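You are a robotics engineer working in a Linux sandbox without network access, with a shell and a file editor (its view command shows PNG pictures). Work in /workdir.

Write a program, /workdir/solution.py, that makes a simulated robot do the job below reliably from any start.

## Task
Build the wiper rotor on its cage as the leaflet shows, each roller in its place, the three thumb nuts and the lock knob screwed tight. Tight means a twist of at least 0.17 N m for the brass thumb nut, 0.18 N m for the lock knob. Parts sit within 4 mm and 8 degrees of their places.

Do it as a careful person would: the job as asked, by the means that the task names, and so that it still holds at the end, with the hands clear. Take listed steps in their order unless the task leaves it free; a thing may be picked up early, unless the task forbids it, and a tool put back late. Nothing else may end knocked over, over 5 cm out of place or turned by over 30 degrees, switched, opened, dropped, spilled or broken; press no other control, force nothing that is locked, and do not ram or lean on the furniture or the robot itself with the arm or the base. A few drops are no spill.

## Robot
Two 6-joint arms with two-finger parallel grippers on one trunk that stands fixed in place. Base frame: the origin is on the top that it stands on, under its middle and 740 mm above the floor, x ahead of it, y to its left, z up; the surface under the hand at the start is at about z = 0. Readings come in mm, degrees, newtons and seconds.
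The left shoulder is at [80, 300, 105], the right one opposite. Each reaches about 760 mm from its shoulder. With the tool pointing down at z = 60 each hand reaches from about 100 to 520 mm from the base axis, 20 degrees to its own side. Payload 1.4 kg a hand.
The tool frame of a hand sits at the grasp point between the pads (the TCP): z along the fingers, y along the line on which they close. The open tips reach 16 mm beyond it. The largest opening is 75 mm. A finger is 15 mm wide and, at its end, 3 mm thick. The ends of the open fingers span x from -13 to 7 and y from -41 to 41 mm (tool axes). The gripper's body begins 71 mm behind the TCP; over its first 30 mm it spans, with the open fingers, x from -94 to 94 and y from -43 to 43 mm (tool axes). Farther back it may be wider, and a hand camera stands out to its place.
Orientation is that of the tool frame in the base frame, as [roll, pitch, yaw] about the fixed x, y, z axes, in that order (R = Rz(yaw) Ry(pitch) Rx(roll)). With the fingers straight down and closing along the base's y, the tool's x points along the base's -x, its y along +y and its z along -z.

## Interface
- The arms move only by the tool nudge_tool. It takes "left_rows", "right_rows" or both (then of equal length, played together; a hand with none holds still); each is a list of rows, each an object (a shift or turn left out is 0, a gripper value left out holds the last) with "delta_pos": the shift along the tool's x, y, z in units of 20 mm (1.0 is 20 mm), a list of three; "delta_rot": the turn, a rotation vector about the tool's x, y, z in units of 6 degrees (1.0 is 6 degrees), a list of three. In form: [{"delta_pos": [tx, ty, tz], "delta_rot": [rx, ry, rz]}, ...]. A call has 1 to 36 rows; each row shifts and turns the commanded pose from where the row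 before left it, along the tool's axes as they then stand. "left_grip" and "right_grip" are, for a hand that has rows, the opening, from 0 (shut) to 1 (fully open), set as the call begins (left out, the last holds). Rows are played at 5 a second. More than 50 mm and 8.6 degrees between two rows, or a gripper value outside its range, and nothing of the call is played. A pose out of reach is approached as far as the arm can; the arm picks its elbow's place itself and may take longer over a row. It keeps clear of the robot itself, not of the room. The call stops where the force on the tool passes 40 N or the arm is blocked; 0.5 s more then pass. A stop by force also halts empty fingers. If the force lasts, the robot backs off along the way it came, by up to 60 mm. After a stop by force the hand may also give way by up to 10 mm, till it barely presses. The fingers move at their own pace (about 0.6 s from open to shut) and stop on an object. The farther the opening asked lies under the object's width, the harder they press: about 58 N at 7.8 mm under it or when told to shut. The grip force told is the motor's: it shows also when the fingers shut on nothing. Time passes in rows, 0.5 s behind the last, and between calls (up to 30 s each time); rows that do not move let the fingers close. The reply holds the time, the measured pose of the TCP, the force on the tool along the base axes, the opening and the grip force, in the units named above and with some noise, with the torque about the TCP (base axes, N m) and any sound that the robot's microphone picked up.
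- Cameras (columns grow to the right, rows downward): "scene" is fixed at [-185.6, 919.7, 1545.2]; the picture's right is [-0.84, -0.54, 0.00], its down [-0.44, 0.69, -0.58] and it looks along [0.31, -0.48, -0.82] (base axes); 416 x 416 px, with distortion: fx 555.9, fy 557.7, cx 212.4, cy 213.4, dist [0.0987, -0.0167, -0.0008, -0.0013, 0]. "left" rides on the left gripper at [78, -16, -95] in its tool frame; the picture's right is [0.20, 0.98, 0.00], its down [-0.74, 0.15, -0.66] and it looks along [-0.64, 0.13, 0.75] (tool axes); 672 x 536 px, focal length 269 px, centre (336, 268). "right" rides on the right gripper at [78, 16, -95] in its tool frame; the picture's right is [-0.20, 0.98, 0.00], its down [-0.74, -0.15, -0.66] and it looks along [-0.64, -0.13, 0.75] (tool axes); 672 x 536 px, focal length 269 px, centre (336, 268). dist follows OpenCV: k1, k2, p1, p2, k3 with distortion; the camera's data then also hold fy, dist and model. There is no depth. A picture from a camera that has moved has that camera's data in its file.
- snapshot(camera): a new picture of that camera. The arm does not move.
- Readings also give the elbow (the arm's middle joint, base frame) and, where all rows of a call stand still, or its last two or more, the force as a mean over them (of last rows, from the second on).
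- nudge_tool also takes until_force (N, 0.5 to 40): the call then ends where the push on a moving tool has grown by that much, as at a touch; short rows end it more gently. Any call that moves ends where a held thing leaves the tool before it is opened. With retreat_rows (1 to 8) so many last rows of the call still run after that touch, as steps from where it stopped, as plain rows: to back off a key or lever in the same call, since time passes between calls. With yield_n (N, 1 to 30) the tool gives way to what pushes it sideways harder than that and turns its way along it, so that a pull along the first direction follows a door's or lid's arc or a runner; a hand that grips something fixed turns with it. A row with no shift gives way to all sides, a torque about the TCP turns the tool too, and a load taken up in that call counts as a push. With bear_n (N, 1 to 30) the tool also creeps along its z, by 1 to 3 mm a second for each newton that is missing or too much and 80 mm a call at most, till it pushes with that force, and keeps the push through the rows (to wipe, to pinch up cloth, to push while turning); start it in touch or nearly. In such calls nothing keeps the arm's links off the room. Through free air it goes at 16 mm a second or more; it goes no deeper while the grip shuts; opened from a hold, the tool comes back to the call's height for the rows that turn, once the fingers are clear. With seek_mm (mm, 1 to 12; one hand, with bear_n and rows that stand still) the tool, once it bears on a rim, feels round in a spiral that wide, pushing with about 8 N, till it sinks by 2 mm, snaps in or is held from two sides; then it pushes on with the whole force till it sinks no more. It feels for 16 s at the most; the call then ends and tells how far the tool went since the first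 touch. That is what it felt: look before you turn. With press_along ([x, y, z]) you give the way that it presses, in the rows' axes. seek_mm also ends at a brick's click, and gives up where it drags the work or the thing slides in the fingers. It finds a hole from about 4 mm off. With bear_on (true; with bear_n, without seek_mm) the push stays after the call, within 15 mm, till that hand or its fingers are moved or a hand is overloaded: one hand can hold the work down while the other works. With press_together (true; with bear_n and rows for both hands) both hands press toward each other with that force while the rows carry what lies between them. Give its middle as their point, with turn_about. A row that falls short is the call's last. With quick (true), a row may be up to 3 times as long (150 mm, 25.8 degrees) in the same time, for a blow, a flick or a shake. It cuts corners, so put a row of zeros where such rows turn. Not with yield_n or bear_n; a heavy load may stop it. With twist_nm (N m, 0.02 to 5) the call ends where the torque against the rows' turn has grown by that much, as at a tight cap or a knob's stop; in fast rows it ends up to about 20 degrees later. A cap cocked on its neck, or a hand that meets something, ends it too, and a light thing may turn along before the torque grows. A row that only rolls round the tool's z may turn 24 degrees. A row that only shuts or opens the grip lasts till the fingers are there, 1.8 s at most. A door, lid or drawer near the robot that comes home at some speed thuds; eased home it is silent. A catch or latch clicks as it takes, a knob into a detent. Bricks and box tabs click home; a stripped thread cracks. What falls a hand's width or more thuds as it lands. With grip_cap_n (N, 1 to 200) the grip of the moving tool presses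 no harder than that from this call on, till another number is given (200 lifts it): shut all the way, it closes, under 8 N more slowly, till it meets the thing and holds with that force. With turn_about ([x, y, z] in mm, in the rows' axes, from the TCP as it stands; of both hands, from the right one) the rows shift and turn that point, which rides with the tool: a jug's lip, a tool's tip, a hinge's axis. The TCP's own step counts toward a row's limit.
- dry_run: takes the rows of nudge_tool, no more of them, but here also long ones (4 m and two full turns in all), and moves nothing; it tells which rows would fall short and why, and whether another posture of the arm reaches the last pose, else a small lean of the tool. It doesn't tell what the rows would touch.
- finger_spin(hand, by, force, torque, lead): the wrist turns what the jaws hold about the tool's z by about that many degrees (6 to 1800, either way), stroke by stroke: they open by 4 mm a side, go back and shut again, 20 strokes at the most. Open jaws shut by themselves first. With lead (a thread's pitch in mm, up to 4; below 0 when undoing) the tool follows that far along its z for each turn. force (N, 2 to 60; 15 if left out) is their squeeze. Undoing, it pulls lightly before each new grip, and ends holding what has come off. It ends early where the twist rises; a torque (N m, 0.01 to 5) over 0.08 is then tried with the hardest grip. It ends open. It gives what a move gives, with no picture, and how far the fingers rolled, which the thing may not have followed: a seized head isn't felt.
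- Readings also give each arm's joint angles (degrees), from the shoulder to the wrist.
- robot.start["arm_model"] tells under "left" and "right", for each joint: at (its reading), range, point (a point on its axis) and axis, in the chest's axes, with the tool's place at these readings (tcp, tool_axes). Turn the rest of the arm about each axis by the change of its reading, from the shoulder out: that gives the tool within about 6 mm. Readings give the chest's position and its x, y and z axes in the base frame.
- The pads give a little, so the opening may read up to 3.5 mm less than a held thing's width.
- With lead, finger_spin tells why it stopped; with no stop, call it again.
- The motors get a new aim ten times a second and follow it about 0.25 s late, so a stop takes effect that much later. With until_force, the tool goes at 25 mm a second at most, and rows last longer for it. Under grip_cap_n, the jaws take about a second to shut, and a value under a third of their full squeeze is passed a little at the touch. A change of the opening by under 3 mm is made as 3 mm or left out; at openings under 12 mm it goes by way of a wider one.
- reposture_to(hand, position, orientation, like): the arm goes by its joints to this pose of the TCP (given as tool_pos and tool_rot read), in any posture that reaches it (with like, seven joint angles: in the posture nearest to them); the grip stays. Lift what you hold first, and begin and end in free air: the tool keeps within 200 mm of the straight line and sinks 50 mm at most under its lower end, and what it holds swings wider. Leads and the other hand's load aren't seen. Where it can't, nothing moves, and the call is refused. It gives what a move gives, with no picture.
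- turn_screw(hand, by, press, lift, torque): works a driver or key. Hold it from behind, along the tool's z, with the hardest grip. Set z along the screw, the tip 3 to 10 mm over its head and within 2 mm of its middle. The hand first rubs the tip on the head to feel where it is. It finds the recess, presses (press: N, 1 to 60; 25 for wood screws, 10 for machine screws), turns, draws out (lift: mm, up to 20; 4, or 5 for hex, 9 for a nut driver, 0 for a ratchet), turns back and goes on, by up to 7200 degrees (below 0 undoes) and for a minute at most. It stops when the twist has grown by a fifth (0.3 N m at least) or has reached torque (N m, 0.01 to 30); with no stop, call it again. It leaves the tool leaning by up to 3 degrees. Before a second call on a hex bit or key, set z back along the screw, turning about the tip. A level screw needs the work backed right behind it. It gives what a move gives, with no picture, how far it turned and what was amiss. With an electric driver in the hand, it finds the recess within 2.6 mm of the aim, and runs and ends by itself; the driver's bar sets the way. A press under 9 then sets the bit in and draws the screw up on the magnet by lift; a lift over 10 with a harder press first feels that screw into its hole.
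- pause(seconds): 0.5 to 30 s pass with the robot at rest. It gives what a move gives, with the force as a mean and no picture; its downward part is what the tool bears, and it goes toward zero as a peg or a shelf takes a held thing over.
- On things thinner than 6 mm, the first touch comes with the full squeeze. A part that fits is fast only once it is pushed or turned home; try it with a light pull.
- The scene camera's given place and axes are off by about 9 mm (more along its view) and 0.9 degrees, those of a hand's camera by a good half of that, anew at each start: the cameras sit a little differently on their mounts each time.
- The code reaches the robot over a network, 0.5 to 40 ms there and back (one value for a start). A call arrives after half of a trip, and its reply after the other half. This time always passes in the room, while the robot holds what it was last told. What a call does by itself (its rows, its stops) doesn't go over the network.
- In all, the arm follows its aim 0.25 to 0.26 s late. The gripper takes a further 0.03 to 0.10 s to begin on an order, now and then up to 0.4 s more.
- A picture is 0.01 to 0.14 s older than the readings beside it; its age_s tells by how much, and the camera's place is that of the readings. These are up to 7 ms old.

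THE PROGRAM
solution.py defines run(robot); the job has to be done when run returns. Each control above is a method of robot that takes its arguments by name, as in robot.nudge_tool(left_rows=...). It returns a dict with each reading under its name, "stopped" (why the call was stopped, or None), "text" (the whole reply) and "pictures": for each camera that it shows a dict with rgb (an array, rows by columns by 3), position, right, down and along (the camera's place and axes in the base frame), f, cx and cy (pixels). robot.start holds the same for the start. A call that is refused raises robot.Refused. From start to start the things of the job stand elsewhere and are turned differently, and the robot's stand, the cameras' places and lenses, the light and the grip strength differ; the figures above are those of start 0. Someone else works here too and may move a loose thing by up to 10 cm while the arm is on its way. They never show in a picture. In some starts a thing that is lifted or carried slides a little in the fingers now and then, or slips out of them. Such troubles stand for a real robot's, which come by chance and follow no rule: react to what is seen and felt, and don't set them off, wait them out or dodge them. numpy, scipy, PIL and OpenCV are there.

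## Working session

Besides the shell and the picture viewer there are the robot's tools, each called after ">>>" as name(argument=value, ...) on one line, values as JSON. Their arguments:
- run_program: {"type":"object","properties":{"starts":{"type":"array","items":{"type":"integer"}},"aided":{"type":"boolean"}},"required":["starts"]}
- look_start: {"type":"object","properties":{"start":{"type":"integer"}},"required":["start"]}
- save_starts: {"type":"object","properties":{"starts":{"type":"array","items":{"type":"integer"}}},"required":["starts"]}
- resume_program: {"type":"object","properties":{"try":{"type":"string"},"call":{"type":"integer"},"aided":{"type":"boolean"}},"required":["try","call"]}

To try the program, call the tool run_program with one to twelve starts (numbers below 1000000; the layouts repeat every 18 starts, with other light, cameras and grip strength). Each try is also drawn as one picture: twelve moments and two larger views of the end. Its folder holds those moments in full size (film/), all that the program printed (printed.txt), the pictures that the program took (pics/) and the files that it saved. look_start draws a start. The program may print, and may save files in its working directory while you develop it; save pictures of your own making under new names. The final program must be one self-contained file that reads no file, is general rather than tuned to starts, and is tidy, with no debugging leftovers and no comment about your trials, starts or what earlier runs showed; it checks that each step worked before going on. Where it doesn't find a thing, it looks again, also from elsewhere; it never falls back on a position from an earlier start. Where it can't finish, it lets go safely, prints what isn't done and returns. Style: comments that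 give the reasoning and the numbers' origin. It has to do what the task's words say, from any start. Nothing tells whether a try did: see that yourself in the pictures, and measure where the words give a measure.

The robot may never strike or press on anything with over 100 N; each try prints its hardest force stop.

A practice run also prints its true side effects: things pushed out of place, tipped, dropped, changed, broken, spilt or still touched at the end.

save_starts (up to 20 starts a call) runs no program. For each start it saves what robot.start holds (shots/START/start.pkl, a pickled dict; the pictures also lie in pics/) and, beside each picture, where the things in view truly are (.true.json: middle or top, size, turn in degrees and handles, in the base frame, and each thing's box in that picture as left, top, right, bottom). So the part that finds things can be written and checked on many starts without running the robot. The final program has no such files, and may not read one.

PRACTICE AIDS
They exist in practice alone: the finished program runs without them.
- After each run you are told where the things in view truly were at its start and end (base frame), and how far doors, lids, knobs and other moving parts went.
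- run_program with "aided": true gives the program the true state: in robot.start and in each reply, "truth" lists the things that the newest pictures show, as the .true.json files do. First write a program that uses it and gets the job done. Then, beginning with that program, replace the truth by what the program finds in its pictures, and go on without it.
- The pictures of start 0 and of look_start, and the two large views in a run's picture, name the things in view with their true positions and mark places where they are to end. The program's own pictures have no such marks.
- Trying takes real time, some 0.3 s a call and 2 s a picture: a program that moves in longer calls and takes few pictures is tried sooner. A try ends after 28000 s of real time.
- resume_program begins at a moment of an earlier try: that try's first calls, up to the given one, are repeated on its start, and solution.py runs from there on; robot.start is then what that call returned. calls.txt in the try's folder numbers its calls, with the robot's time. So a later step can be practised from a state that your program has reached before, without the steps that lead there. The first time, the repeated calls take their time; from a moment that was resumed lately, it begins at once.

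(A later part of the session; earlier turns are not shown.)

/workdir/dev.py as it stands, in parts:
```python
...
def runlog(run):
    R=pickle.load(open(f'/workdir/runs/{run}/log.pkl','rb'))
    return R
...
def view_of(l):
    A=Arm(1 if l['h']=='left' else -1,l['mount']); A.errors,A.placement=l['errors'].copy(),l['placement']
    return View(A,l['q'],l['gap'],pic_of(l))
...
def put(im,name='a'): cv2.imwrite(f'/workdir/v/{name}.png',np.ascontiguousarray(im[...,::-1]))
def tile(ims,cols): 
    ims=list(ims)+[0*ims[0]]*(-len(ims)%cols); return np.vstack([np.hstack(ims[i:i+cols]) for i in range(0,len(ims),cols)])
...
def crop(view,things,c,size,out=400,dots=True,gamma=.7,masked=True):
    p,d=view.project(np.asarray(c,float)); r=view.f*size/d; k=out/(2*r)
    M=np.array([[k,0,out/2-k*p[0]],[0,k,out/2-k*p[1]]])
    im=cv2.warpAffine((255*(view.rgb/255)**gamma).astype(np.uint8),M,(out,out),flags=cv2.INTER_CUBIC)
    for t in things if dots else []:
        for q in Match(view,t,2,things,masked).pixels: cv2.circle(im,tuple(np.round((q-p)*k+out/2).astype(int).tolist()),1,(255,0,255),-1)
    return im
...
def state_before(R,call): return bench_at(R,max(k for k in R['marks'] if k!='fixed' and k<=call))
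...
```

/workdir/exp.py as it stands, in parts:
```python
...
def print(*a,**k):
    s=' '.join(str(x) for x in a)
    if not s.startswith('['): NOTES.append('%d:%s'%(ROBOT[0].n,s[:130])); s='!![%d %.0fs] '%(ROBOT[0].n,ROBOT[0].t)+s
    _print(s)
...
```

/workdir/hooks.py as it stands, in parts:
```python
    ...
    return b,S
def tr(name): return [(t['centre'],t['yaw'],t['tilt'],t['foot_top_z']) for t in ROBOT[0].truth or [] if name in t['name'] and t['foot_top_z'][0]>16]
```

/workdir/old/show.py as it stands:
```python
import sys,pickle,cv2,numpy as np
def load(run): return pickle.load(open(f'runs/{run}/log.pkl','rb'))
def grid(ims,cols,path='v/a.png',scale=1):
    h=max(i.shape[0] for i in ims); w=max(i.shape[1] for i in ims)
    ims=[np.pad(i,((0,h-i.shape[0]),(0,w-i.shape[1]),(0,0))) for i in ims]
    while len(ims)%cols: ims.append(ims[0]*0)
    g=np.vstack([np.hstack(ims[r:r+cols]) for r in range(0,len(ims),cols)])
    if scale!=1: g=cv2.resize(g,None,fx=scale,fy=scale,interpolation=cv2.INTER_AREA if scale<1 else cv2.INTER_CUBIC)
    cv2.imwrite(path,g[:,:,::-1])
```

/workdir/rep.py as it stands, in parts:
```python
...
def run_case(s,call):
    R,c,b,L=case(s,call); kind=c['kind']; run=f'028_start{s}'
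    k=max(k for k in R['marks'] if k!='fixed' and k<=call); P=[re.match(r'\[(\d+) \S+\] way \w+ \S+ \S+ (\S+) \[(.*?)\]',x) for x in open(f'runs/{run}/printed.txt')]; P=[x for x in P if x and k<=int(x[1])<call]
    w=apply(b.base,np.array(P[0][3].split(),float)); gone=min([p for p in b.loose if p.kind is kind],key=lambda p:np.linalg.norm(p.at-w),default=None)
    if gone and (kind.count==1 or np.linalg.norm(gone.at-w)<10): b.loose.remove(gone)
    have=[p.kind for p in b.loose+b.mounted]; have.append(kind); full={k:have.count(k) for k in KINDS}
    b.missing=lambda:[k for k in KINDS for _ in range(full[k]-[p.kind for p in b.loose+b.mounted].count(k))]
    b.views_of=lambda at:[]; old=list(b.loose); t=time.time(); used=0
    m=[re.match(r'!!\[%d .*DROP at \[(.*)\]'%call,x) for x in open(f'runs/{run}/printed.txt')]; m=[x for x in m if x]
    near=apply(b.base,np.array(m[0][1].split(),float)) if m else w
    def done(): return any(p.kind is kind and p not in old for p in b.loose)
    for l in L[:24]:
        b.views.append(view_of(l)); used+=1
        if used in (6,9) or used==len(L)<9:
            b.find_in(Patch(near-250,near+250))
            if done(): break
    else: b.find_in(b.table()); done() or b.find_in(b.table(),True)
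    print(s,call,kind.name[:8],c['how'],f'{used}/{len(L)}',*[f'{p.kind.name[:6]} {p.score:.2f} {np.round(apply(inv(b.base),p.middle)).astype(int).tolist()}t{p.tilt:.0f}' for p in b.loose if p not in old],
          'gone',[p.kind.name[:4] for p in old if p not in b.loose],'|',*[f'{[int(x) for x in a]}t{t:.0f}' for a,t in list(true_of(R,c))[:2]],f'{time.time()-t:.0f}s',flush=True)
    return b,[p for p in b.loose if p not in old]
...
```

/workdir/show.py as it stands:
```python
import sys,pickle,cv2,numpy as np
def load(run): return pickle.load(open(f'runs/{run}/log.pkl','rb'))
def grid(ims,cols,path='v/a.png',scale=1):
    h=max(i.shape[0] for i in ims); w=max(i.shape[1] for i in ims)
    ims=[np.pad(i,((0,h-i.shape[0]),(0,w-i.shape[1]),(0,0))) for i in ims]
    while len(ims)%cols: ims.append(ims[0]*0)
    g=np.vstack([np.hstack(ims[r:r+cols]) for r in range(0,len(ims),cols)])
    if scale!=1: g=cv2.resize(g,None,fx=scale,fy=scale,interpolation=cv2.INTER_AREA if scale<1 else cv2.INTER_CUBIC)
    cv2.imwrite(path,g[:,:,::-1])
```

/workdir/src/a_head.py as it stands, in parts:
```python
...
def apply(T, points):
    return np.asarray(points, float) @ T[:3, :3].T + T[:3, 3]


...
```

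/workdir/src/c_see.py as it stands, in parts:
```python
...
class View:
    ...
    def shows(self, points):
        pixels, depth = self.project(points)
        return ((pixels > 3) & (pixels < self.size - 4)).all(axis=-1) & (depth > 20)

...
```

```bash
cd /workdir; cat src/e_move.py
```

```text
# ---------------------------------------------------------------- keeping clear of things


def surface(thing, spacing=5.0):
    """Points all over a thing, in the world."""
    rings = []
    for x, y, radius, bottom, top, bore in thing.shape.solids:
        levels = np.linspace(bottom, top, int((top - bottom) / spacing) + 2)
        lids = [(r, z) for r in np.arange(bore, radius - 2, spacing) for z in (bottom, top)]
        for r, z in [(radius, z) for z in levels] + lids:
            rings.append(circle(r, z, (x, y), max(6, int(2 * np.pi * r / spacing)))[:, :3])
    return apply(thing.T, np.vstack(rings))


def limb_balls(arm, q):
    """The arm behind the gripper as a row of balls: their middles in the world and their radii."""
    places, axes, T = arm.chain(arm.true_joints(q))
    limbs = [(places[0] - Z * 90, places[0], 50), (places[1], places[2], 45), (places[2], places[3], 45),
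             (places[3], places[4], 42), (places[4], places[4] + 55 * arm.side * axes[4], 35),
             (places[4], apply(T, [-44, 0, -110]), 34),
             (apply(T, [-15, 0, -125]), apply(T @ arm.told_mount, [0, 0, -25]), 12)]
    middles = [np.linspace(a, b, int(np.linalg.norm(b - a) / (0.6 * r)) + 2) for a, b, r in limbs]
    return apply(arm.foot(), np.vstack(middles)), np.repeat([r for _, _, r in limbs], [len(m) for m in middles])


CAMERA_BOX = box((-16, 16), (-16, 16), (2, -36))  # in the camera's frame
TIP_FACES, ROOT_FACES, CARRIAGE_FACES, CAMERA_FACES = map(faces, (FINGER_TIP, FINGER_ROOT, CARRIAGE, CAMERA_BOX))


def outside(planes, points):
    """How far the nearest point is from a convex body, at the least."""
    return (points @ planes[:, :3].T + planes[:, 3]).max(axis=1).min(initial=99.0)


def balls(*rods):
    """Rows of balls (x, y, z, radius) along rods, each given by its two ends and its radius."""
    return np.vstack([np.c_[np.linspace(a, b, count), np.full(count, radius)] for a, b, radius in rods
                      for count in [int(math.dist(a, b) / max(0.6 * radius, 9)) + 2]])


# The robot keeps its hands out of some room round its own body.  These sizes, and those in from_robot, are fitted
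# to where dry_run draws the line; they give it to about 8 mm.  They are for the right hand, in its tool frame.
FINGER_BALLS = balls(((8, 5, 17), (9, 25, -41), 0), ((-7, 5, 17), (-60, 25, -41), 0), ((2, 19, -65), (-90, 19, -65), 11))
HAND_BALLS = balls(*[((-8, y, -80), (-85, y, -80), 16) for y in (31, -31)], ((-44, 0, -110), (-44, 0, -166), 34),
                   ((85, 25, -112), (90, 16, -116), 14), ((0, 5, -111), (76, 10, -105), 11))
TRUNK_LEAN = np.array([-0.28, 0, 1])


def from_robot(arm, q, gap):
    """How far the hand stays outside the room that the robot keeps free round itself.  The other arm counts as parked."""
    places, axes, T = arm.chain(q)
    finger, above = FINGER_BALLS + [0, gap / 2, 0, 0], 60 * arm.side * axes[4]
    hand = np.vstack([finger, finger * [1, -1, 1, 1], HAND_BALLS * [1, -arm.side, 1, 1]])
    wrist = balls((places[3], places[4], 32), (places[3] + above, places[4] + above, 38))
    points, radii = np.vstack([apply(T, hand[:, :3]), wrist[:, :3]]), np.r_[hand[:, 3], wrist[:, 3]]
    # How far each point is beyond the sides and the top of an arm's foot (a box) and of the trunk's (a drum).
    x, y, z = points.T
    feet = [abs(x - 60) - 34, abs(abs(y) - 300) - 104, z - 57], [np.hypot(x, y) - 49, z - 48]
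    away = [np.linalg.norm(np.maximum(beyond, 0), axis=0) + np.minimum(np.max(beyond, axis=0), 0) for beyond in feet]
    away.append(from_line(points, np.array([21, 0, 50]), np.array([-243, 0, 700])) - 18)
    for shoulder, pivot, elbow in (places[:3], arm.parked[:3] * [1, -1, 1]):
        away += [from_line(points, 2 * shoulder - pivot, pivot) - 44, from_line(points, pivot, elbow) - 42]
    return (np.array(away) - radii).min()


class Obstacles:
    """Points on everything that a hand has to keep clear of."""

    def __init__(self, points):
        self.points = np.vstack(points)
        self.nudge = 0.0  # by how much the fingertips may push things aside
        self.tree = cKDTree(self.points)

    def from_gripper(self, arm, T, gap):
        """The least distance of gripper and camera from things; for all but the fingertips also from the table."""
        near = self.points[self.tree.query_ball_point(apply(T, [0, 0, -60]), 170)]
        local = apply(inv(T), near)
        folded = np.c_[local[:, 0], abs(local[:, 1]) - gap / 2, local[:, 2]]
        camera = T @ arm.told_mount
        return min(outside(TIP_FACES, folded) + self.nudge, outside(ROOT_FACES, folded), outside(CARRIAGE_FACES, local),
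                   outside(CAMERA_FACES, apply(inv(camera), near)),
                   apply(camera, CAMERA_BOX)[:, 2].min(), apply(T, np.vstack(gripper_outline(gap)[2:]))[:, 2].min())

    def from_limbs(self, arm, q):
        middles, radii = limb_balls(arm, q)
        moving = slice(8, None)  # the first balls are the arm's foot and shoulder
        return min((self.tree.query(middles[moving], distance_upper_bound=150)[0] - radii[moving]).min(),
                   (middles[moving, 2] - radii[moving]).min())

    def from_arm(self, arm, q, gap):
        return min(self.from_gripper(arm, arm.tool(q), gap), self.from_limbs(arm, q), from_robot(arm, q, gap) + 7)

    def clearance(self, arm, q, gap, load=None):
        """The least distance of the arm, and of a load given by points in the tool frame, from things and table."""
        T = arm.tool(q)
        least = min(self.from_arm(arm, q, gap), apply(T, [0, 0, 16])[2])
        if load is not None:
            load = apply(T, load)
            least = min(least, self.tree.query(load, distance_upper_bound=60)[0].min(), load[:, 2].min())
        return least


# ---------------------------------------------------------------- moving a hand

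# Shoulder, elbow and wrist angles that carry the hand about 250 and 370 mm above the table.
HIGH_POSTURES = np.array([[-5.0, 80, 85], [-20, 80, 70]])
# A joint's turn by one degree moves the hand by about so many mm.
LEVER = np.array([7.0, 7, 6, 4.5, 3.5, 2.5])


def span(q0, q1):
    return float(np.linalg.norm((q1 - q0) * LEVER))


def eased(count):
    """Shares of a way that begin and end slowly, so that the trailing arm neither cuts corners nor swings."""
    rows = np.arange(count)
    pace = np.minimum(np.minimum(rows, rows[::-1]) * 0.4 + 0.25, 1)
    return np.cumsum(pace) / pace.sum()


class Hand:
    def __init__(self, robot, name):
        self.robot, self.name = robot, name
        start = robot.start
        picture = start["pictures"][name]
        camera = pose(picture["position"], np.array([picture["right"], picture["down"], picture["along"]]).T)
        self.arm = Arm(1 if name == "left" else -1, inv(self.told_pose(start)) @ camera)
        self.note(start)
        # Rows go on from the last commanded pose, which no reading gives; "aim" keeps track of it.
        self.aim = self.q.copy()
        self.lag = np.zeros(6)  # by how much the aim has to lead the readings
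        self.opening = self.gap
        self.held = None  # a Thing whose pose is in the tool frame
        self.refused = []  # postures that have not worked out in the present step

    def told_pose(self, reply):
        roll, pitch, yaw = reply[self.name + "_tool_rot"]
        return pose(reply[self.name + "_tool_pos"], rmat(Z * yaw) @ rmat(Y * pitch) @ rmat(X * roll))

    def note(self, reply):
        self.reply = reply
        # The tool's pose is read to 0.1 mm, which is finer than the joints' own readings of 0.1 degrees.
        self.q = self.arm.read_joints(self.told_pose(reply))
        if self.q is None:
            self.q = np.delete(np.array(reply[self.name + "_joint angles"], float), 2)
        self.gap = reply[self.name + "_finger_gap"]
        self.force = np.array(reply.get(self.name + "_mean force", reply[self.name + "_contact_force"]), float)
        self.torque = np.array(reply[self.name + "_ft_torque"], float)

    @property
    def tool(self):
        return self.arm.tool(self.q)

    @property
    def goal(self):
        """The world pose that the tool was last sent to."""
        return self.arm.tool(self.aim - self.lag)

    def holds(self):
        """Whether shut fingers have a part between them: all parts read 17 mm or more, the rods 8."""
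        return self.gap > 12

    def look(self):
        picture = self.robot.snapshot(camera=self.name)["pictures"][self.name]
        return View(self.arm, self.q, self.gap, picture)

    def length(self, q0, q1):
        """The way between two postures as a share of the longest row, 50 mm or 8.6 degrees, less a margin."""
        step = between(self.arm.read_pose(q0), self.arm.read_pose(q1))
        return max(np.linalg.norm(step[:3]) / 49, np.linalg.norm(step[3:]) / 8.45)

    def rows(self, goals):
        poses = [self.arm.read_pose(q) for q in [self.aim] + [q + self.lag for q in goals]]
        steps = [inv(a) @ b for a, b in zip(poses, poses[1:])]
        return {self.name + "_rows": [{"delta_pos": (s[:3, 3] / 20).tolist(), "delta_rot": (rvec(s) / 6).tolist()} for s in steps]}

    def play(self, goals, opening=None, **options):
        """Sends the hand through joint readings, one a row.  Returns why it ended early, or None."""
        if opening is not None:
            self.opening = opening
            options[self.name + "_grip"] = float(np.clip(opening / 75, 0, 1))
        goals = [q for a, b in zip([self.aim - self.lag] + goals, goals) for q in np.linspace(a, b, 2 + int(self.length(a, b)))[1:]]
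        for first in range(0, len(goals), 36):
            some = goals[first:first + 36]
            aims = [self.aim] + [q + self.lag for q in some]
            try:
                self.note(self.robot.nudge_tool(**self.rows(some), **options))
            except self.robot.Refused as refusal:
                return str(refusal)
            self.aim = aims[-1]
            short = re.search(r".*(out of reach|short by).*", self.reply["text"])
            why = self.reply["stopped"] or (short and short.group(0))
            if short:
                self.refused.append(goals[-1])
            if why:
                # The command is left about where the tool got to on its way.
                way = np.vstack([np.linspace(a, b, 20) for a, b in zip(aims, aims[1:])])
                self.aim = self.q if "the measured one" in why else min(way, key=lambda q: span(q, self.q))
                return why
        return None

    def allowed(self, goals):
        """Whether the robot will go through these readings.  Where they come near its body, it is asked."""
        if min(from_robot(self.arm, q, self.opening) for q in goals) > 25:
            return True
        some = [goals[i] for i in np.unique(np.linspace(0, len(goals) - 1, 36).round().astype(int))]
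        return "short" not in self.robot.dry_run(**self.rows(some))["text"]

    def still(self, rows):
        return [self.aim - self.lag] * rows

    def move(self, goals, opening=None):
        why = self.play(goals, opening)
        if why:
            raise Failed(f"the {self.name} arm was stopped: {why}")

    def grip(self, opening):
        self.move(self.still(4), opening)

    def joint_rows(self, q0, q1):
        # A row may have 50 mm and 8.6 degrees.  A part is carried at half that pace, so as not to fling it.
        longest = 48 if self.held is None else 24
        for count in range(int(span(q0, q1) / 80) + 2, 400):
            goals = [q0 + share * (q1 - q0) for share in eased(count)]
            poses = [self.arm.read_pose(q) for q in [q0] + goals]
            steps = np.array([between(a, b) for a, b in zip(poses, poses[1:])])
            if np.linalg.norm(steps[:, :3], axis=1).max() < longest and np.linalg.norm(steps[:, 3:], axis=1).max() < 8.4:
                return goals

    def line_rows(self, T, step):
        """Readings along the straight line to the world pose T; None if the arm cannot follow it."""
        start = self.goal
        twist = between(start, T)
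        count = int(max(np.linalg.norm(twist[:3]) / step, np.linalg.norm(twist[3:]) / 4)) + 1
        goals = [self.arm.solve(twisted(start, twist * (i + 1) / count), 0.3) for i in range(count)]
        return None if any(q is None for q in goals) else goals

    def line(self, T, step=12.0):
        goals = self.line_rows(T, step)
        if goals is None:
            raise Failed(f"the {self.name} arm cannot follow a straight line from here")
        self.move(goals)

    def posture(self, T):
        q = self.arm.solve(T, 0.3)
        if q is None:
            raise Failed(f"the {self.name} arm cannot reach far enough")
        return q

    def route(self, target, obstacles, gap, margin=25.0):
        """The corners of a short way in joint space that keeps the margin, save near its two ends."""
        start = self.aim - self.lag
        load = None if self.held is None else surface(self.held, 8)
        ends = [(q, obstacles.clearance(self.arm, q, gap, load)) for q in (start, target)]
        known = {}

        def free(a, b):
            def allowed(q):
                needed = min([margin] + [clear - 1.5 + margin / 200 * span(q, end) for end, clear in ends])
                return obstacles.clearance(self.arm, q, gap, load) >= needed
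            key = a.tobytes() + b.tobytes()
            if key not in known:
                way = np.linspace(a, b, int(span(a, b) / 20) + 2)[1:]
                known[key] = all(map(allowed, way[2::5])) and all(map(allowed, way))
            return known[key]

        def raised(share, height, posture):
            q = start + share * (target - start)
            q[1:4] += height * (posture - q[1:4])
            return q

        lifts = [(0.2, HIGH_POSTURES[0])] + [(height, posture) for posture in HIGH_POSTURES for height in (0.4, 0.7, 1)]
        ways = [[]] + [[raised(share, *lift)] for share in np.linspace(0, 1, 5) for lift in lifts]
        ways += [[raised(a, *first), raised(1 - b, *second)] for a in (0, 0.2) for b in (0, 0.2)
                 for first in lifts for second in lifts]
        # In a tight corner the hand first has to back out, straight up or along its fingers; likewise at the other end.
        exits = [[out for T in [self.arm.tool(q)] for by in (Z, -T[:3, 2], Z - T[:3, 2]) for length in (45, 90)
                  for out in [self.arm.solve(shifted(T, unit(by) * length))] if out is not None and free(q, out)]
                 for q in (start, target)]
        ways.sort(key=lambda way: sum(map(span, [start] + way, way + [target])))
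        # Where none of these will do, ways by chance may.
        chance = np.random.default_rng(0)

        def detour():
            middle = [raised(share, *lifts[chance.integers(7)]) + chance.normal(0, chance.choice([1, 100]) / LEVER)
                      for share in np.sort(chance.random(chance.integers(1, 3)))]
            first, last = ([out[chance.integers(len(out))]] if out else [] for out in exits)
            return first + middle + last

        for way in ways + [detour() for _ in range(400)]:
            if all(room(q) > 1 and q[2] > 32 for q in way) and all(map(free, [start] + way, way + [target])):
                return way + [target]
        return None

    def travel(self, target, obstacles, opening=None, then=()):
        """Goes to a posture by a free way, provided that the robot will also go on to the postures in "then"."""
        gap = max(self.gap, self.opening, opening or 0)
        corners = self.route(target, obstacles, gap) or self.route(target, obstacles, gap, 12)
        if corners is None:
            self.refused.append(target)
            raise Blocked(f"there is no free way for the {self.name} arm")
        starts = [self.aim - self.lag] + corners
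        rows = [q for a, b in zip(starts, corners) for q in self.joint_rows(a, b)]
        if then and opening is not None and from_robot(self.arm, then[-1], opening) < 25 and opening != self.opening:
            self.grip(opening)
        if not self.allowed(rows + list(then)):
            self.refused.append(([target] + list(then))[-1])
            raise Blocked(f"the {self.name} arm would come too near the robot's body")
        self.settle(target, rows, opening)

    def approach_rows(self, q):
        """A last small swing into q that is the same each time, so that friction and play always lie alike.

        Shoulder, elbow and wrist pitch turn as they do when the hand goes down, which is what comes next.
        """
        lower = self.arm.solve(shifted(self.arm.tool(q), -Z * 3), -5)
        sense = np.ones(6) if lower is None else np.where(lower < q, -1.0, 1.0)
        sense[[0, 4, 5]] = 1
        back = q - sense * np.minimum([0.9, 0.7, 0.9, 0.9, 1.0, 1.0], np.maximum(np.where(sense > 0, q - LOW, HIGH - q) - 0.5, 0))
        return sense, [back, back] + [back + share * (q - back) for share in (0.4, 0.7, 0.9, 1, 1)]

    def settle(self, q, rows=(), opening=None):
        """Plays the rows, then swings into q.  Returns the twist by which the tool missed it."""
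        sense, swing = self.approach_rows(q)
        # Coming in like that, each joint stays about a third of a degree short of its command.
        self.lag = 0.33 * sense
        self.move(list(rows) + swing, opening)
        # What is left over is mostly a drift of the command; booking it so takes it out of the next move.
        self.aim = self.q + self.lag
        return between(self.tool, self.arm.tool(q))
```

```bash
cd /workdir; ls runs | sed 's/_start.*//' | uniq -c | tr '\n' ' '; echo; export OMP_NUM_THREADS=1; cat > t7.py <<'E'
from dev import *
import re
for run in sys.argv[1:]:
    try: R=runlog(run)
    except Exception: continue
    txt=open(f'runs/{run}/printed.txt').read().split('-----')[0].split('\n')
    segs=[]
    for x in txt:
        m=re.match(r'\[(\d+) \S+\] stroke (left|right) (\S+) (\S+) (\S+) (\S+)',x)
        if m: segs.append(dict(c0=int(m[1]),h=m[2],p=m[5],left=m[6],tz=[],c1=int(m[1])))
        m=re.match(r'\[(\d+) \S+\] stroke (\d+) left (\S+) felt (\d+) gap (\S+) tz (\S+) (.*)',x)
        if m and segs: segs[-1]['tz'].append(m[6] if 'torque' not in m[7] else 'T'); segs[-1]['c1']=int(m[1])
    for g in segs:
        B=[l for l in R['log'] if l['call']<=g['c0']][-1:]; A=[l for l in R['log'] if l['call']>g['c1']][:1]
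        if not A or not B or not A[0]['truth']: continue
        name='knob' if 'knob' in B[0]['tag'] else 'nut'
        b=[t for t in B[0]['truth'] if name in t['name'] and t['centre'][2]>171.5+55*(name=='knob')]
        if not b: print(run,name,'none'); continue
        a=[t for t in A[0]['truth'] if name in t['name'] and np.linalg.norm(np.subtract(t['centre'],b[0]['centre'])[:2])<4]
        if not a: print(run,name,'none after'); continue
        print(run[:3],run[9:],name,g['h'][0],g['p'],g['left'],'turn',round(1980+(b[0]['yaw']-a[0]['yaw']-1980)%360),b[0]['foot_top_z'],a[0]['foot_top_z'],*g['tz'][-10:])
E
python3 t7.py $(ls runs | grep -E '^02[3-7]')
```

```text
      1 002       1 003       4 004       3 005       1 006       3 007       8 008       1 009       1 010       1 011      10 012       3 013       1 014       1 015       1 016       1 017       4 018       4 019       2 020      12 021       6 022       4 023       8 024       3 025       3 026       8 027       8 028       8 029 
027_start38 nut none
027_start38 nut none
027_start39 nut none
027_start39 nut none
027_start39 nut none
027_start40 nut none
027_start40 nut none
027_start40 nut none
027 42 nut l 55.0 2140 turn 2166 [168.0, 182.0] [162.0, 176.0] 0.08 0.06 0.1 0.2 0.39 0.39 0.24 0.36 0.25 0.36
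027_start42 nut none
027_start42 nut none
027_start42 knob none
027_start43 nut none
027_start43 nut none after
027_start43 nut none
027_start45 nut none
027_start45 nut none
027_start46 nut none
027_start46 nut none
027_start46 nut none
027_start46 knob none
```

```bash
cd /workdir; for r in $(ls runs | grep -E '^0(1[3-9]|2[0-6])'); do n=$(grep -c "stroke" runs/$r/printed.txt); [ $n -gt 0 ] && echo -n "$r:$n "; done; echo; grep -h "stroke" runs/019_*/printed.txt | sed -n '1,3p;28,50p' | cut -c1-220
```

```text
019_start3:179 019_start6:127 022_start30:13 022_start31:22 022_start32:25 022_start33:17 022_start34:19 022_start35:18 024_start36:41 024_start37:27 024_start44:208 024_start47:364 024_start48:35 024_start49:32 024_start50:30 024_start53:40 025_start37:1 025_start47:1 025_start50:1 026_start37:1 026_start47:1 026_start50:1 
[333 752s] stroke right 68 108 55.0
[338 770s] stroke 40 40 168.39 gap 20.2 tz 0.08 [ 0.03 -0.08  0.07] [ 1.1 -0.1  0.3] 
[340 774s] stroke 40 79 168.28 gap 20.6 tz 0.05 [-0.08  0.06  0.05] [1.  0.3 1.6] 
[390 877s] stroke 39 1062 165.54 gap 20.7 tz 0.04 [-0.1  -0.08  0.05] [-0.7  0.1 -0.3] 
[392 881s] stroke 40 1102 165.43 gap 20.4 tz 0.1 [-0.08 -0.14  0.09] [1.6 1.1 1.9] 
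[394 885s] stroke 39 1141 165.33 gap 20.4 tz 0.03 [ 0.01 -0.1   0.03] [ 0.7  1.3 -0.4] 
[396 889s] stroke 40 1181 165.22 gap 20.7 tz 0.03 [-0.02 -0.16  0.03] [0.3 0.2 1.1] 
[398 893s] stroke 39 1220 165.11 gap 20.2 tz 0.06 [-0.17 -0.14  0.06] [ 0.4  1.  -0.2] 
[400 898s] stroke 39 1259 165.0 gap 20.6 tz 0.06 [-0.11  0.    0.04] [2.3 1.  3.9] 
[402 902s] stroke 39 1298 164.89 gap 20.7 tz 0.06 [-0.04 -0.15  0.05] [ 0.7 -0.6  0.3] 
[404 906s] stroke 39 1337 164.78 gap 20.2 tz 0.05 [-0.15  0.04  0.04] [1.3 1.3 2.6] 
[406 910s] stroke 39 1377 164.67 gap 20.6 tz 0.01 [-0.01 -0.14  0.  ] [0.9 0.8 1.1] 
[408 914s] stroke 39 1416 164.56 gap 20.7 tz 0.0 [-0.14 -0.12  0.01] [-0.8 -0.4  0.2] 
[410 918s] stroke 39 1456 164.45 gap 20.2 tz 0.04 [-0.06 -0.11  0.04] [0.4 0.5 1.3] 
[412 922s] stroke 39 1495 164.34 gap 20.6 tz 0.06 [-0.13 -0.16  0.06] [0.5 1.7 2. ] 
[414 926s] stroke 40 1534 164.23 gap 20.7 tz 0.06 [-0.13 -0.04  0.06] [0.9 0.7 1.8] 
[416 930s] stroke 39 1574 164.12 gap 20.2 tz 0.06 [-0.03 -0.2   0.06] [ 0.1 -0.4  0. ] 
[418 934s] stroke 39 1613 164.01 gap 20.6 tz 0.05 [-0.04 -0.07  0.04] [1.7 1.6 1.7] 
[420 938s] stroke 39 1652 163.91 gap 20.7 tz -0.0 [-0.08 -0.26  0.01] [-1.4 -1.7 -0.1] 
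[422 942s] stroke 39 1691 163.8 gap 20.2 tz 0.05 [-0.02 -0.24  0.08] [-2.8  0.9 -0.6] 
[424 946s] stroke 39 1731 163.69 gap 20.6 tz -0.04 [-0.05 -0.06 -0.04] [0.3 1.3 0.1] 
[426 950s] stroke 39 1770 163.58 gap 20.7 tz 0.04 [-0.13 -0.23  0.04] [-0.1  0.1  1.3] 
[428 955s] stroke 39 1809 163.47 gap 20.2 tz 0.08 [-0.18  0.    0.07] [0.9 0.2 1.7] 
[430 959s] stroke 40 1848 163.36 gap 20.7 tz 0.04 [-0.09 -0.09  0.03] [1.  0.8 0.1] 
[432 963s] stroke 39 1888 163.25 gap 20.6 tz 0.08 [-0.04 -0.15  0.07] [0.7 0.3 0.8] 
[434 967s] stroke 39 1927 163.14 gap 20.2 tz 0.05 [-0.01 -0.14  0.05] [ 0.3 -0.4  1.3] 
```

```bash
cd /workdir; export OMP_NUM_THREADS=1; python3 t7.py $(ls runs | grep -E '^02[24]') | grep -v none | cut -c1-170; for r in 022_start31; do grep -A14 -m1 -E "stroke (left|right)" runs/$r/printed.txt | cut -c1-200; done; for r in 020 021; do for f in runs/${r}_*/printed.txt; do head -c 1500 $f | head -12 | cut -c1-200; break; done; done
```

```text
[97 248s] stroke right -28 40 16.0
[101 268s] stroke 68 68 167.26 gap 20.3 tz 0.08 None
[103 274s] stroke 68 136 167.08 gap 20.6 tz 0.04 None
!![165 452s] Trouble in screwing the thumb nut on the green rod: the fingers lost it
[168 464s] seen 0.77 -6.01
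[168 464s] stroke right -28 40 16.0
[172 484s] stroke 68 68 162.8 gap 20.6 tz 0.01 None
[174 490s] stroke 68 135 162.8 gap 20.6 tz 0.01 None
[178 500s] stroke 17 220 162.8 gap 20.3 tz -0.04 stopped in row 5 (right hand): the torque grew by the amount asked; th
[180 505s] test 0.31 -4.02 20.6
[185 520s] seen 0.74 -6.67
[185 520s] MARK the thumb nut on the red rod
[185 520s] way right 2.51 30.0 0.0 [ 301.43 -383.2     0.44] None
[187 526s] pick fit thumb nut 0.93 1.0 [ 1.96 -0.84 -0.2   0.   -0.   -0.  ]
[190 531s] shut 20.6 [-1.12  0.69 -0.64] [-0.43  0.15  0.53] None
502 ['stopped', 'text', 'left hand would fall short', 'truth', 'pictures']
--------------------------------------------------------------------------------------------------------------------------------------------------------------------------------------------------------
```

```bash
cd /workdir; for r in runs/019_* runs/023_* runs/025_* runs/026_*; do echo $r $(wc -l < $r/printed.txt) $(grep -c -E "nut.*\(\[" $r/printed.txt); done; grep -h -i -E "yaw|true|\[\(" runs/023_*/printed.txt | head -40 | cut -c1-200; cat late.py exp2.py | head -80
```

```text
runs/019_start2 20 0
runs/019_start3 467 0
runs/019_start6 392 0
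runs/019_start7 148 0
runs/023_start0 5 0
runs/023_start1 5 0
runs/023_start2 5 0
runs/023_start3 5 0
runs/025_start37 146 0
runs/025_start47 150 0
runs/025_start50 147 0
runs/026_start37 136 0
runs/026_start47 48 0
runs/026_start50 49 0
all_steps=leaflet_steps
def leaflet_steps(): return all_steps()[13:]
all_steps=leaflet_steps
def leaflet_steps(): s=all_steps(); return [s[13],s[16]]
def nut_yaw():
    t=[t for t in ROBOT[0].truth or [] if 'nut' in t['name'] and t['centre'][2]>100]
    return t[0]['yaw'] if t else None
def tighten(bench, step, part):
    hand, grip, low, high = widest_stroke(bench, step); other=bench.other(hand); R=ROBOT[0]
    middle, z, opening = (low + high) / 2, part.at[2], release_for(step.kind)
    LOG_("stroke", hand.name, low, high, angle(grip[:3, 2], -Z))
    def arc(start, end, pace=8.0):
        turns = np.linspace(start, end, int(abs(end - start) / pace) + 2)
        return [hand.posture(step.at_height(z, turn) @ grip) for turn in np.r_[start, turns]]
    def turn_now(): return heading((inv(step.seat) @ hand.tool @ inv(grip))[:3, 0])
    live=[True]
    def say(tag,why=None):
        off=(inv(step.at_height(z,turn_now()))@hand.tool@inv(grip))
        if not live[0]: R.snapshot(camera='scene')
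        LOG_(tag,'hand %.1f'%(turn_now()-middle),'nut',nut_yaw(),'tz %.2f'%twist_about(hand,part.at),'gap',hand.gap,'off',off[:3,3].round(1),why and why[:42])
    for h in (other,hand):
        bench.go(h,sweep([-125])[0]); h.look()
    bench.go(hand, hand.posture(step.at_height(max(z, step.rest - 2) + 16, middle) @ grip), opening + 4)
    hand.line(step.at_height(z, middle) @ grip, 5); hand.lag = np.zeros(6); turned=0
    best=(-1,None)
    for q in [PARKED]+[np.array([a,b,c,d,90,0.]) for b,c,d in ((-5,80,85),(25,60,60)) for a in (-40,-25,-10,5)]:
        try: other.travel(q,bench.obstacles(other))
        except Failed: continue
        R.snapshot(camera='scene'); n=sum('nut' in t['name'] or 'knob' in t['name'] for t in R.truth)+10*(nut_yaw() is not None); LOG_('hide',q,n); best=max(best,(n,tuple(q)))
        if n>=13: break
    other.travel(np.array(best[1]),bench.obstacles(other)); R.snapshot(camera='scene')
    def back(to):
        hand.move(arc(turn_now(), to), opening); hand.aim = (hand.aim + hand.q) / 2
    say('begin'); y0=nut_yaw()
    while turned<2060:
        w=min(high-low,2070-turned)
        back(high); why=hand.play(arc(high,high-w),0,twist_nm=.25); turned+=max(high-turn_now(),5); z=max(step.bottom,part.at[2]-turned/360-1)
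        if turned<200 and nut_yaw()==y0: live[0]=False
        say('run %d'%turned,why)
    LOG_('live',live)
    if nut_yaw() is None: return
    for i,(tw,pace) in enumerate(((.08,2),(.12,2),(.16,2),(.2,2),(.25,2),(.3,2),(.25,8))):
        back(middle+50); hand.grip(0); say('shut'); say('approach tw %.2f pace %d'%(tw,pace),hand.play(arc(middle+50,middle-(50 if i==0 else 20),max(pace,3 if i==0 else 0)),twist_nm=tw))
        back(middle-20); hand.grip(0); hand.play(arc(middle-20,middle+20,5)); say('undone')
    still=0
    for k in range(10):
        back(middle+10); hand.grip(0); say('shut'); y0=nut_yaw()
        for a in (10,5,0,-5):
            say('  step',hand.play(arc(middle+a,middle+a-5,2.6)[2:]))
        still+=abs(wrap(y0-nut_yaw()))<2
        if still==2: break
    for pace,tw in ((3,.25),(3,.25),(8,.25),(8,.25),(8,None),(8,None),(8,None),(3,None),(3,None)):
        back(middle+12); hand.grip(0); say('seated tw %s pace %d'%(tw,pace),hand.play(arc(middle+12,middle-12,pace),**(dict(twist_nm=tw) if tw else {})))
    for k in range(4):
        back(middle-10); hand.grip(0); say('shut')
        for a in (-10,-5,0,5):
            say('  undo',hand.play(arc(middle+a,middle+a+5,2.6)[2:]))
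    back(middle); hand.line(step.at_height(step.rest + 14, middle) @ grip, 6)
```

```bash
cd /workdir; sed '/^-----/,$d' runs/026_start37/printed.txt | awk '/live/{p=1} p' | sed 's/^\[[0-9]* [0-9]*s\] //; s/gap.*off/off/; s/off \[[^]]*\]//; s/stopped in row/R/;s/(.* hand).*//' | cut -c1-70 | paste - - | column -t -s$'\t' | head -60
```

```text
bash: column: command not found
```

```bash
cd /workdir; for s in 37; do sed '/^-----/,$d' runs/026_start$s/printed.txt | grep -E "stroke (l|r)|begin|run 20"; sed '/^-----/,$d' runs/026_start$s/printed.txt | awk '/live/{p=1} p' | sed 's/^\[[0-9]* [0-9]*s\] *//; s/gap.*off/off/; s/off \[[^]]*\]//; s/stopped in row/R/;s/(.* hand).*//; s/None//' | cut -c1-70 | tr '\n' '|'; done; for s in 37 47 50; do echo; sed '/^-----/,$d' runs/025_start$s/printed.txt | grep -E "stroke (l|r)|live"; done
```

```text
[107 286s] stroke right -24 112 42.0
[122 337s] begin hand -0.1 nut 167.0 tz -0.02 gap 32.8 off [-0.6 -0.   0.2] None
[152 476s] run 2038 hand -67.9 nut -77.0 tz 0.07 gap 20.6 off [ 1.4  0.2 -1.1] None
[154 482s] run 2069 hand 36.4 nut -110.0 tz 0.04 gap 20.4 off [ 2.  -0.5 -0.3] None
live [True]|shut hand 50.2 nut -109.0 tz -0.04  |approach tw 0.08 pace 2 hand -47.8 nut 164.0 tz 0.25  |undone hand 19.0 nut -163.0 tz -0.02  |shut hand 50.1 nut -163.0 tz -0.07  |approach tw 0.12 pace 2 hand -17.1 nut 160.0 tz -0.03  R 2 |undone hand 18.9 nut -164.0 tz -0.15  |shut hand 50.0 nut -164.0 tz -0.02  |approach tw 0.16 pace 2 hand 36.3 nut -177.0 tz -0.06  R 11 |undone hand 19.0 nut -138.0 tz -0.03  |shut hand 49.8 nut -137.0 tz -0.03  |approach tw 0.20 pace 2 hand -15.1 nut 165.0 tz -0.08  R 2 |undone hand 18.9 nut -163.0 tz -0.12  |shut hand 49.8 nut -163.0 tz -0.05  |approach tw 0.25 pace 2 hand -18.1 nut 160.0 tz 0.11  |undone hand 18.7 nut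 -165.0 tz -0.11  |shut hand 49.8 nut -165.0 tz -0.06  |approach tw 0.30 pace 2 hand -18.2 nut 160.0 tz 0.26  |undone hand 18.6 nut -165.0 tz -0.09  |shut hand 49.8 nut -165.0 tz -0.00  |approach tw 0.25 pace 8 hand -18.6 nut 158.0 tz 0.24  |undone hand 18.8 nut -166.0 tz -0.04  |shut hand 10.0 nut -166.0 tz 0.06  |step hand 5.3 nut -170.0 tz 0.07  |step hand 0.5 nut -175.0 tz 0.10  |step hand -4.1 nut -180.0 tz 0.14  |step hand -8.6 nut 176.0 tz 0.13  |shut hand 9.3 nut 176.0 tz -0.00  |step hand 6.3 nut 175.0 tz 0.34  |step hand 1.0 nut 175.0 tz 0.04  |step hand -3.6 nut 175.0 tz 0.29  |step hand -8.5 nut 171.0 tz 0.40  |shut hand 9.4 nut 171.0 tz -0.01  |step hand 6.8 nut 169.0 tz 0.47  |step hand 1.8 nut 169.0 tz 0.13  |step hand -3.9 nut 169.0 tz 0.09  |step hand -8.5 nut 169.0 tz 0.13  |shut hand 9.6 nut 169.0 tz -0.01  |step hand 7.0 nut 167.0 tz 0.26  |step hand 2.0 nut 167.0 tz 0.20  |step hand -3.4 nut 167.0 tz 0.09  |step hand -8.5 nut 167.0 tz 0.15  |shut hand 9.8 nut 167.0 tz 0.01  |step hand 7.1 nut 166.0 tz 0.47  |step hand 1.8 nut 166.0 tz 0.18  |step hand -3.4 nut 166.0 tz 0.28  |step hand -8.8 nut 166.0 tz 0.09  |shut hand 9.7 nut 166.0 tz 0.11  |step hand 7.4 nut 164.0 tz 0.47  |step hand 2.3 nut 163.0 tz 0.28  |step hand -3.0 nut 163.0 tz 0.16  |step hand -8.9 nut 163.0 tz 0.15  |shut hand 9.8 nut 163.0 tz 0.06  |step hand 7.6 nut 162.0 tz 0.49  |step hand 2.3 nut 161.0 tz 0.47  |step hand -3.3 nut 161.0 tz 0.41  |step hand -8.0 nut 161.0 tz 0.16  |shut hand 9.8 nut 161.0 tz 0.04  |step hand 7.3 nut 160.0 tz 0.28  |step hand 2.3 nut 160.0 tz 0.42  |step hand -2.8 nut 159.0 tz 0.38  |step hand -8.5 nut 159.0 tz 0.10  |shut hand 9.9 nut 159.0 tz 0.02  |step hand 7.2 nut 159.0 tz 0.31  |step hand 2.7 nut 159.0 tz 0.23  |step hand -2.7 nut 158.0 tz 0.27  |step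 hand -8.2 nut 158.0 tz 0.15  |seated tw 0.25 pace 3 hand 10.0 nut 158.0 tz -0.06  R 5 |seated tw 0.25 pace 3 hand 8.6 nut 158.0 tz 0.03  R 5 |seated tw 0.25 pace 8 hand -9.8 nut 158.0 tz 0.29  |seated tw 0.25 pace 8 hand -9.8 nut 157.0 tz 0.18  |seated tw  pace 8 hand -10.0 nut 157.0 tz 0.26  None|seated tw  pace 8 hand -9.7 nut 157.0 tz 0.18  None|seated tw  pace 8 hand -9.7 nut 157.0 tz 0.36  None|seated tw  pace 3 hand -9.8 nut 156.0 tz 0.26  None|seated tw  pace 3 hand -10.0 nut 156.0 tz 0.17  None|shut hand -9.6 nut 156.0 tz -0.00  |undo hand -6.7 nut 156.0 tz -0.17  |undo hand -1.7 nut 156.0 tz -0.10  |undo hand 3.8 nut 156.0 tz -0.07  |undo hand 7.9 nut 156.0 tz -0.34  |shut hand -9.7 nut 156.0 tz 0.03  |undo hand -7.1 nut 157.0 tz -0.18  |undo hand -1.8 nut 157.0 tz -0.31  |undo hand 3.8 nut 157.0 tz -0.19  |undo hand 8.1 nut 157.0 tz -0.19  |shut hand -9.8 nut 157.0 tz -0.04  |undo hand -7.5 nut 157.0 tz -0.18  |undo hand -2.1 nut 158.0 tz -0.04  |undo hand 3.1 nut 158.0 tz -0.05  |undo hand 7.8 nut 158.0 tz -0.25  |shut hand -10.2 nut 158.0 tz 0.00  |undo hand -7.2 nut 158.0 tz -0.20  |undo hand -1.9 nut 159.0 tz -0.33  |undo hand 3.6 nut 159.0 tz -0.21  |undo hand 8.2 nut 159.0 tz -0.08  |
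[98 260s] stroke right -24 112 42.0

[100 262s] stroke right -52 88 55.0

[101 277s] stroke right -28 108 42.0
```

```bash
cd /workdir; cat ex.sh; . ex.sh; export RUN=029; ex 67 480 500; echo; ex 62 120 150; echo; ex 62 606 650; echo; ex 63 96 160; echo; ex 64 310 348
```

```text
ex(){ awk -v a=$2 -v b=$3 '{s=$0; sub(/^!!/,"",s); if(match(s,/^\[[0-9]+/)){n=substr(s,2,RLENGTH-1)+0; if(n>=a&&n<=b)print}}' runs/${RUN:-028}_start$1/printed.txt | grep -v -e '] seen' -e SOUND | sed -E 's/ +/ /g; s/ [0-9]+s\]/]/; s/Trouble with the //' | cut -c1-${4:-170}; }
[480] stroke 23 left -112 felt 2 gap 20.2 tz 0.02 None
[484] MARK the thumb nut on the yellow rod
[484] way left 1.77 50.0 0.0 [ 465.04 -148.61 0.02] (array([190., -0., 0.]), 0.00011459665254114654)
[486] pick fit thumb nut 0.91 0.83 [-0.92 -1.67 0.87 0. 0. 0. ]
[489] shut 0.0 [ 1.45 -3.71 5.07] [0.02 0.58 0.43] stopped in row 3 (left hand): the held thing left the tool; the commanded pose is now the measured one
!![491] thumb nut on the yellow rod: the fingers missed it

[122] shut 18.9 [-0.83 0.06 -0.95] [ 0.22 -0.09 0.23] None
!![124] short roller in layer 2 of the red rod: the right arm was stopped: stopped in row 7 (right hand): the held thing left the tool; the commanded pose is now the meas
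[135] found short roller 0.91 0.0 [341.73 -93.08 11.27]
[135] way right -2.34 30.0 0.0 [341.73 -93.08 0.27] None
[138] pick fit short roller 0.95 0.95 [ 0.36 1.91 -0.1 0. 0. 0. ]
[141] shut 18.6 [-0.26 -0.26 1.39] [ 0.4 -0.09 0.26] None
[144] gauge 0.84 0.84 [ 0.53 -0.03 1.1 0.78 -0.74 0. ] [ 0.04 0.39 0.55 0.01 0.17 -0.04]
[146] lower -12.0 [ 0.29 0.74 -10.95 0.25 -0.3 0.04] [0.5 2. 0.7]
[147] lower -12.0 [ 1.09 0.91 -5.96 0.8 -0.9 -0.06] [0.6 0.9 0.3]
[148] lowest 2.71 20.29 [-0.2 0.6 -0.3]

[607] MARK the spreader disc on the shaft
[607] way right 0.13 36.0 0.0 [ 372.51 -306.02 1.31] None
[609] pick fit spreader disc 0.97 0.92 [ 1.17 0.13 -0.06 0.08 -0. 0. ]
[612] shut 22.8 [-0.81 0.35 0.27] [-0.4 -0.3 0.3] None
!![614] spreader disc on the shaft: the right arm was stopped: stopped in row 10 (right hand): the held thing left the tool; the commanded pose is now the measured one
[631] found spreader disc 0.77 2.63 [ 424.92 -185.24 3.85]
[631] way right -0.63 33.4 2.63 [ 424.88 -185.24 2.85] None
[633] pick fit spreader disc 0.94 0.89 [ 0.85 0.21 -0.26 0.42 0.59 -0.14]
[636] shut 22.5 [0.61 0.92 0.28] [0. 0.12 0.44] None
[639] gauge 0.92 0.92 [ 0.17 -0.03 0.9 0.09 -0.6 0. ] [ 0.1 0.54 0.05 -0.06 0.05 0.03]
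[641] lower -12.0 [ 0.31 -0.28 -12.2 -0.28 0.15 -0.11] [-0.1 0.6 -0.1]
[642] lower -12.0 [ 0.61 0.53 -12.42 -0.34 0.09 -0.06] [-0.1 0.6 0.4]
[643] lower -12.0 [ -0.06 0.27 -11.44 -0.22 0.08 -0. ] [0.7 1.6 0.2]
[644] lowest 1.2 0.0 [-0.2 0.3 2.2]
[648] MARK the hex coupling on the shaft
[648] way right 0.78 36.0 0.0 [222.15 188.58 0.29] None
[650] pick fit hex coupling 1.0 1.0 [ 1.24 0.23 0.68 0. -0. 2.14]

[99] MARK the short roller in layer 1 of the yellow rod
[99] way right 0.54 30.0 0.0 [242.84 -27.22 0.55] None
[101] pick fit short roller 0.08 0.03 [-2.14 -7.65 -0.22 0. 0. 0. ]
!![101] short roller in layer 1 of the yellow rod: it is no longer where it was
[109] found short roller 0.95 0.0 [248.76 56.46 12.15]
[109] way right 0.68 30.0 0.0 [248.76 56.46 1.15] None
[111] pick fit short roller 0.91 0.9 [ 0.38 0.41 -0.01 0. -0. 0. ]
[114] shut 18.1 [-0.72 -0.6 -0.35] [ 0.01 -0.59 0.62] None
[117] gauge 0.85 0.85 [ 0.22 -0.04 0.55 -0.13 0.49 -0. ] [ 0.32 0.1 0.44 -0.03 0.13 -0.02]
[119] lower -12.0 [ 0.74 0.86 -11.65 0.02 -0.1 -0.31] [-0.3 0.1 0.7]
[120] lower -12.0 [ 0.81 0.77 -7.68 0.13 -0.74 -0.46] [0.7 0.3 0.8]
[121] lowest 2.65 61.43 [0.6 0.2 0.5]
[125] MARK the short roller in layer 2 of the red rod
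[125] way right 2.65 30.0 0.0 [279.85 178.54 0.15] None
[127] pick fit short roller 0.93 0.91 [0.81 1.26 0.24 0. 0. 0. ]
[130] shut 17.8 [-0.69 -0.7 -1.15] [-0.59 -1.08 -0.23] None
!![132] short roller in layer 2 of the red rod: the right arm was stopped: stopped in row 6 (right hand): the held thing left the tool; the commanded pose is now the meas
[147] found short roller 0.92 0.0 [280.61 111.98 12.01]
[147] way left 3.18 30.0 0.0 [280.61 111.98 1.01] None
[149] pick fit short roller 0.89 0.89 [0.95 0.03 0.04 0. 0. 0. ]
[152] shut 18.9 [-0.22 -0.6 -1.23] [ 0.09 -0.01 0.46] None
[155] gauge 0.86 0.86 [ 0.17 0.14 0.73 1.16 -0.71 -0. ] [-0.13 -0.77 0.02 0.05 0.05 0.14]
[157] lower -12.0 [ 0.16 -1.51 -10.16 -0.33 -0.18 0.26] [0.2 0. 0.4]
[158] lower -12.0 [-0.03 -0.13 -6.37 -0.5 -0.68 0.36] [-0.3 -0.4 0.4]
[159] lowest 3.21 20.29 [ 0.4 -0.5 0.2]

[312] MARK the drive spider on the rods
[312] way right 4.92 30.0 0.0 [ 511.05 -498.73 0.55] None
[314] pick fit drive spider 0.9 0.9 [-0.05 -0.75 0.59 -0.95 -0.44 0.29]
[317] shut 16.9 [-0.07 0.37 7.45] [-0.18 -0.08 0.4 ] None
!![319] drive spider on the rods: the right arm was stopped: stopped in row 6 (right hand): the held thing left the tool; the commanded pose is now the measured one
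[333] found drive spider 0.77 0.0 [ 509.32 -456.69 21.45]
[333] way right 5.39 30.0 0.0 [ 509.32 -456.69 1.45] None
[335] pick fit drive spider 0.87 0.87 [ 0.34 -1.3 -0.79 -0.67 -0.72 -0. ]
[338] shut 17.0 [0.61 1.08 4.47] [ 0.55 -0.42 0.7 ] None
[341] gauge 0.84 0.84 [-0.03 -0.14 1.01 -0.42 0.7 0.16] [-0.09 0.71 0.44 -0.3 0.12 -0.11]
[343] lower -12.0 [ 0.08 0.59 -12.15 0.01 -0.14 -0.14] [ 0.7 0.7 -1.8]
[344] lowest 1.29 0.0 [-0.3 0.2 0.6]
[348] MARK the thumb nut on the green rod
[348] way right -1.53 24.0 0.0 [ 257.09 -229.75 -0.01] None
```

```bash
cd /workdir; . ex.sh; export RUN=029; ex 67 491 530; sed -n '484,492p' runs/029_start67/calls.txt | cut -c1-200; export OMP_NUM_THREADS=1; cat > t5.py <<'E'
from dev import *
R=runlog('029_start67'); b=state_before(R,486); L=[l for l in R['log'] if 484<l['call']<510]; print([(l['call'],l['h']) for l in L])
w=apply(b.base,[465,-148.6,7]); print(w)
V=[view_of(l) for l in L]; V=[v for v in V if v.shows(w)]
put(tile([crop(v,[],w,60,330,gamma=.8) for v in V[:6]],3))
E
python3 t5.py
```

```text
!![491] thumb nut on the yellow rod: the fingers missed it
[501] found thumb nut 0.87 45.0 [484.71 -97.84 12.79]
[501] way right -8.05 21.0 45.0 [ 490.14 -101.15 6.42] None
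[504] pick fit thumb nut 0.9 0.85 [ 0.28 0.41 -0.31 -0. -0. 0.43]
[507] shut 20.6 [-1.21 0.51 0.27] [0.3 0. 0.52] None
[511] gauge 0.93 0.93 [-0.41 -0.56 0.32 -1.25 1.72 -0.01] [ 0.61 0.55 -0.69 -0.09 0.12 -0.07]
[513] lower -10.5 [ 1.02 0.53 -6.66 0.05 -0.97 -0.24] [-0.3 -1.3 1.2]
[514] gauge 0.99 0.99 [ 0.32 0.54 0.25 -0.32 1.36 -0.02] [ 0.29 -0.11 -1.09 0.1 -0.05 -0.06]
[514] on the stud [ 1.75 0.97 -1.77 -0.17 0.34 -0.31]
[518] stroke right -52 88 55.0 2140
484 1275.2 s snapshot
485 1310.3 s nudge_tool
486 1310.4 s snapshot
487 1313.2 s nudge_tool
488 1315.0 s nudge_tool
489 1316.0 s nudge_tool
490 1317.7 s nudge_tool
491 1318.9 s nudge_tool
492 1322.4 s nudge_tool
[(486, 'left'), (493, 'left'), (496, 'right'), (498, 'right'), (501, 'right'), (504, 'right')]
[91.54 18.41  7.  ]
```

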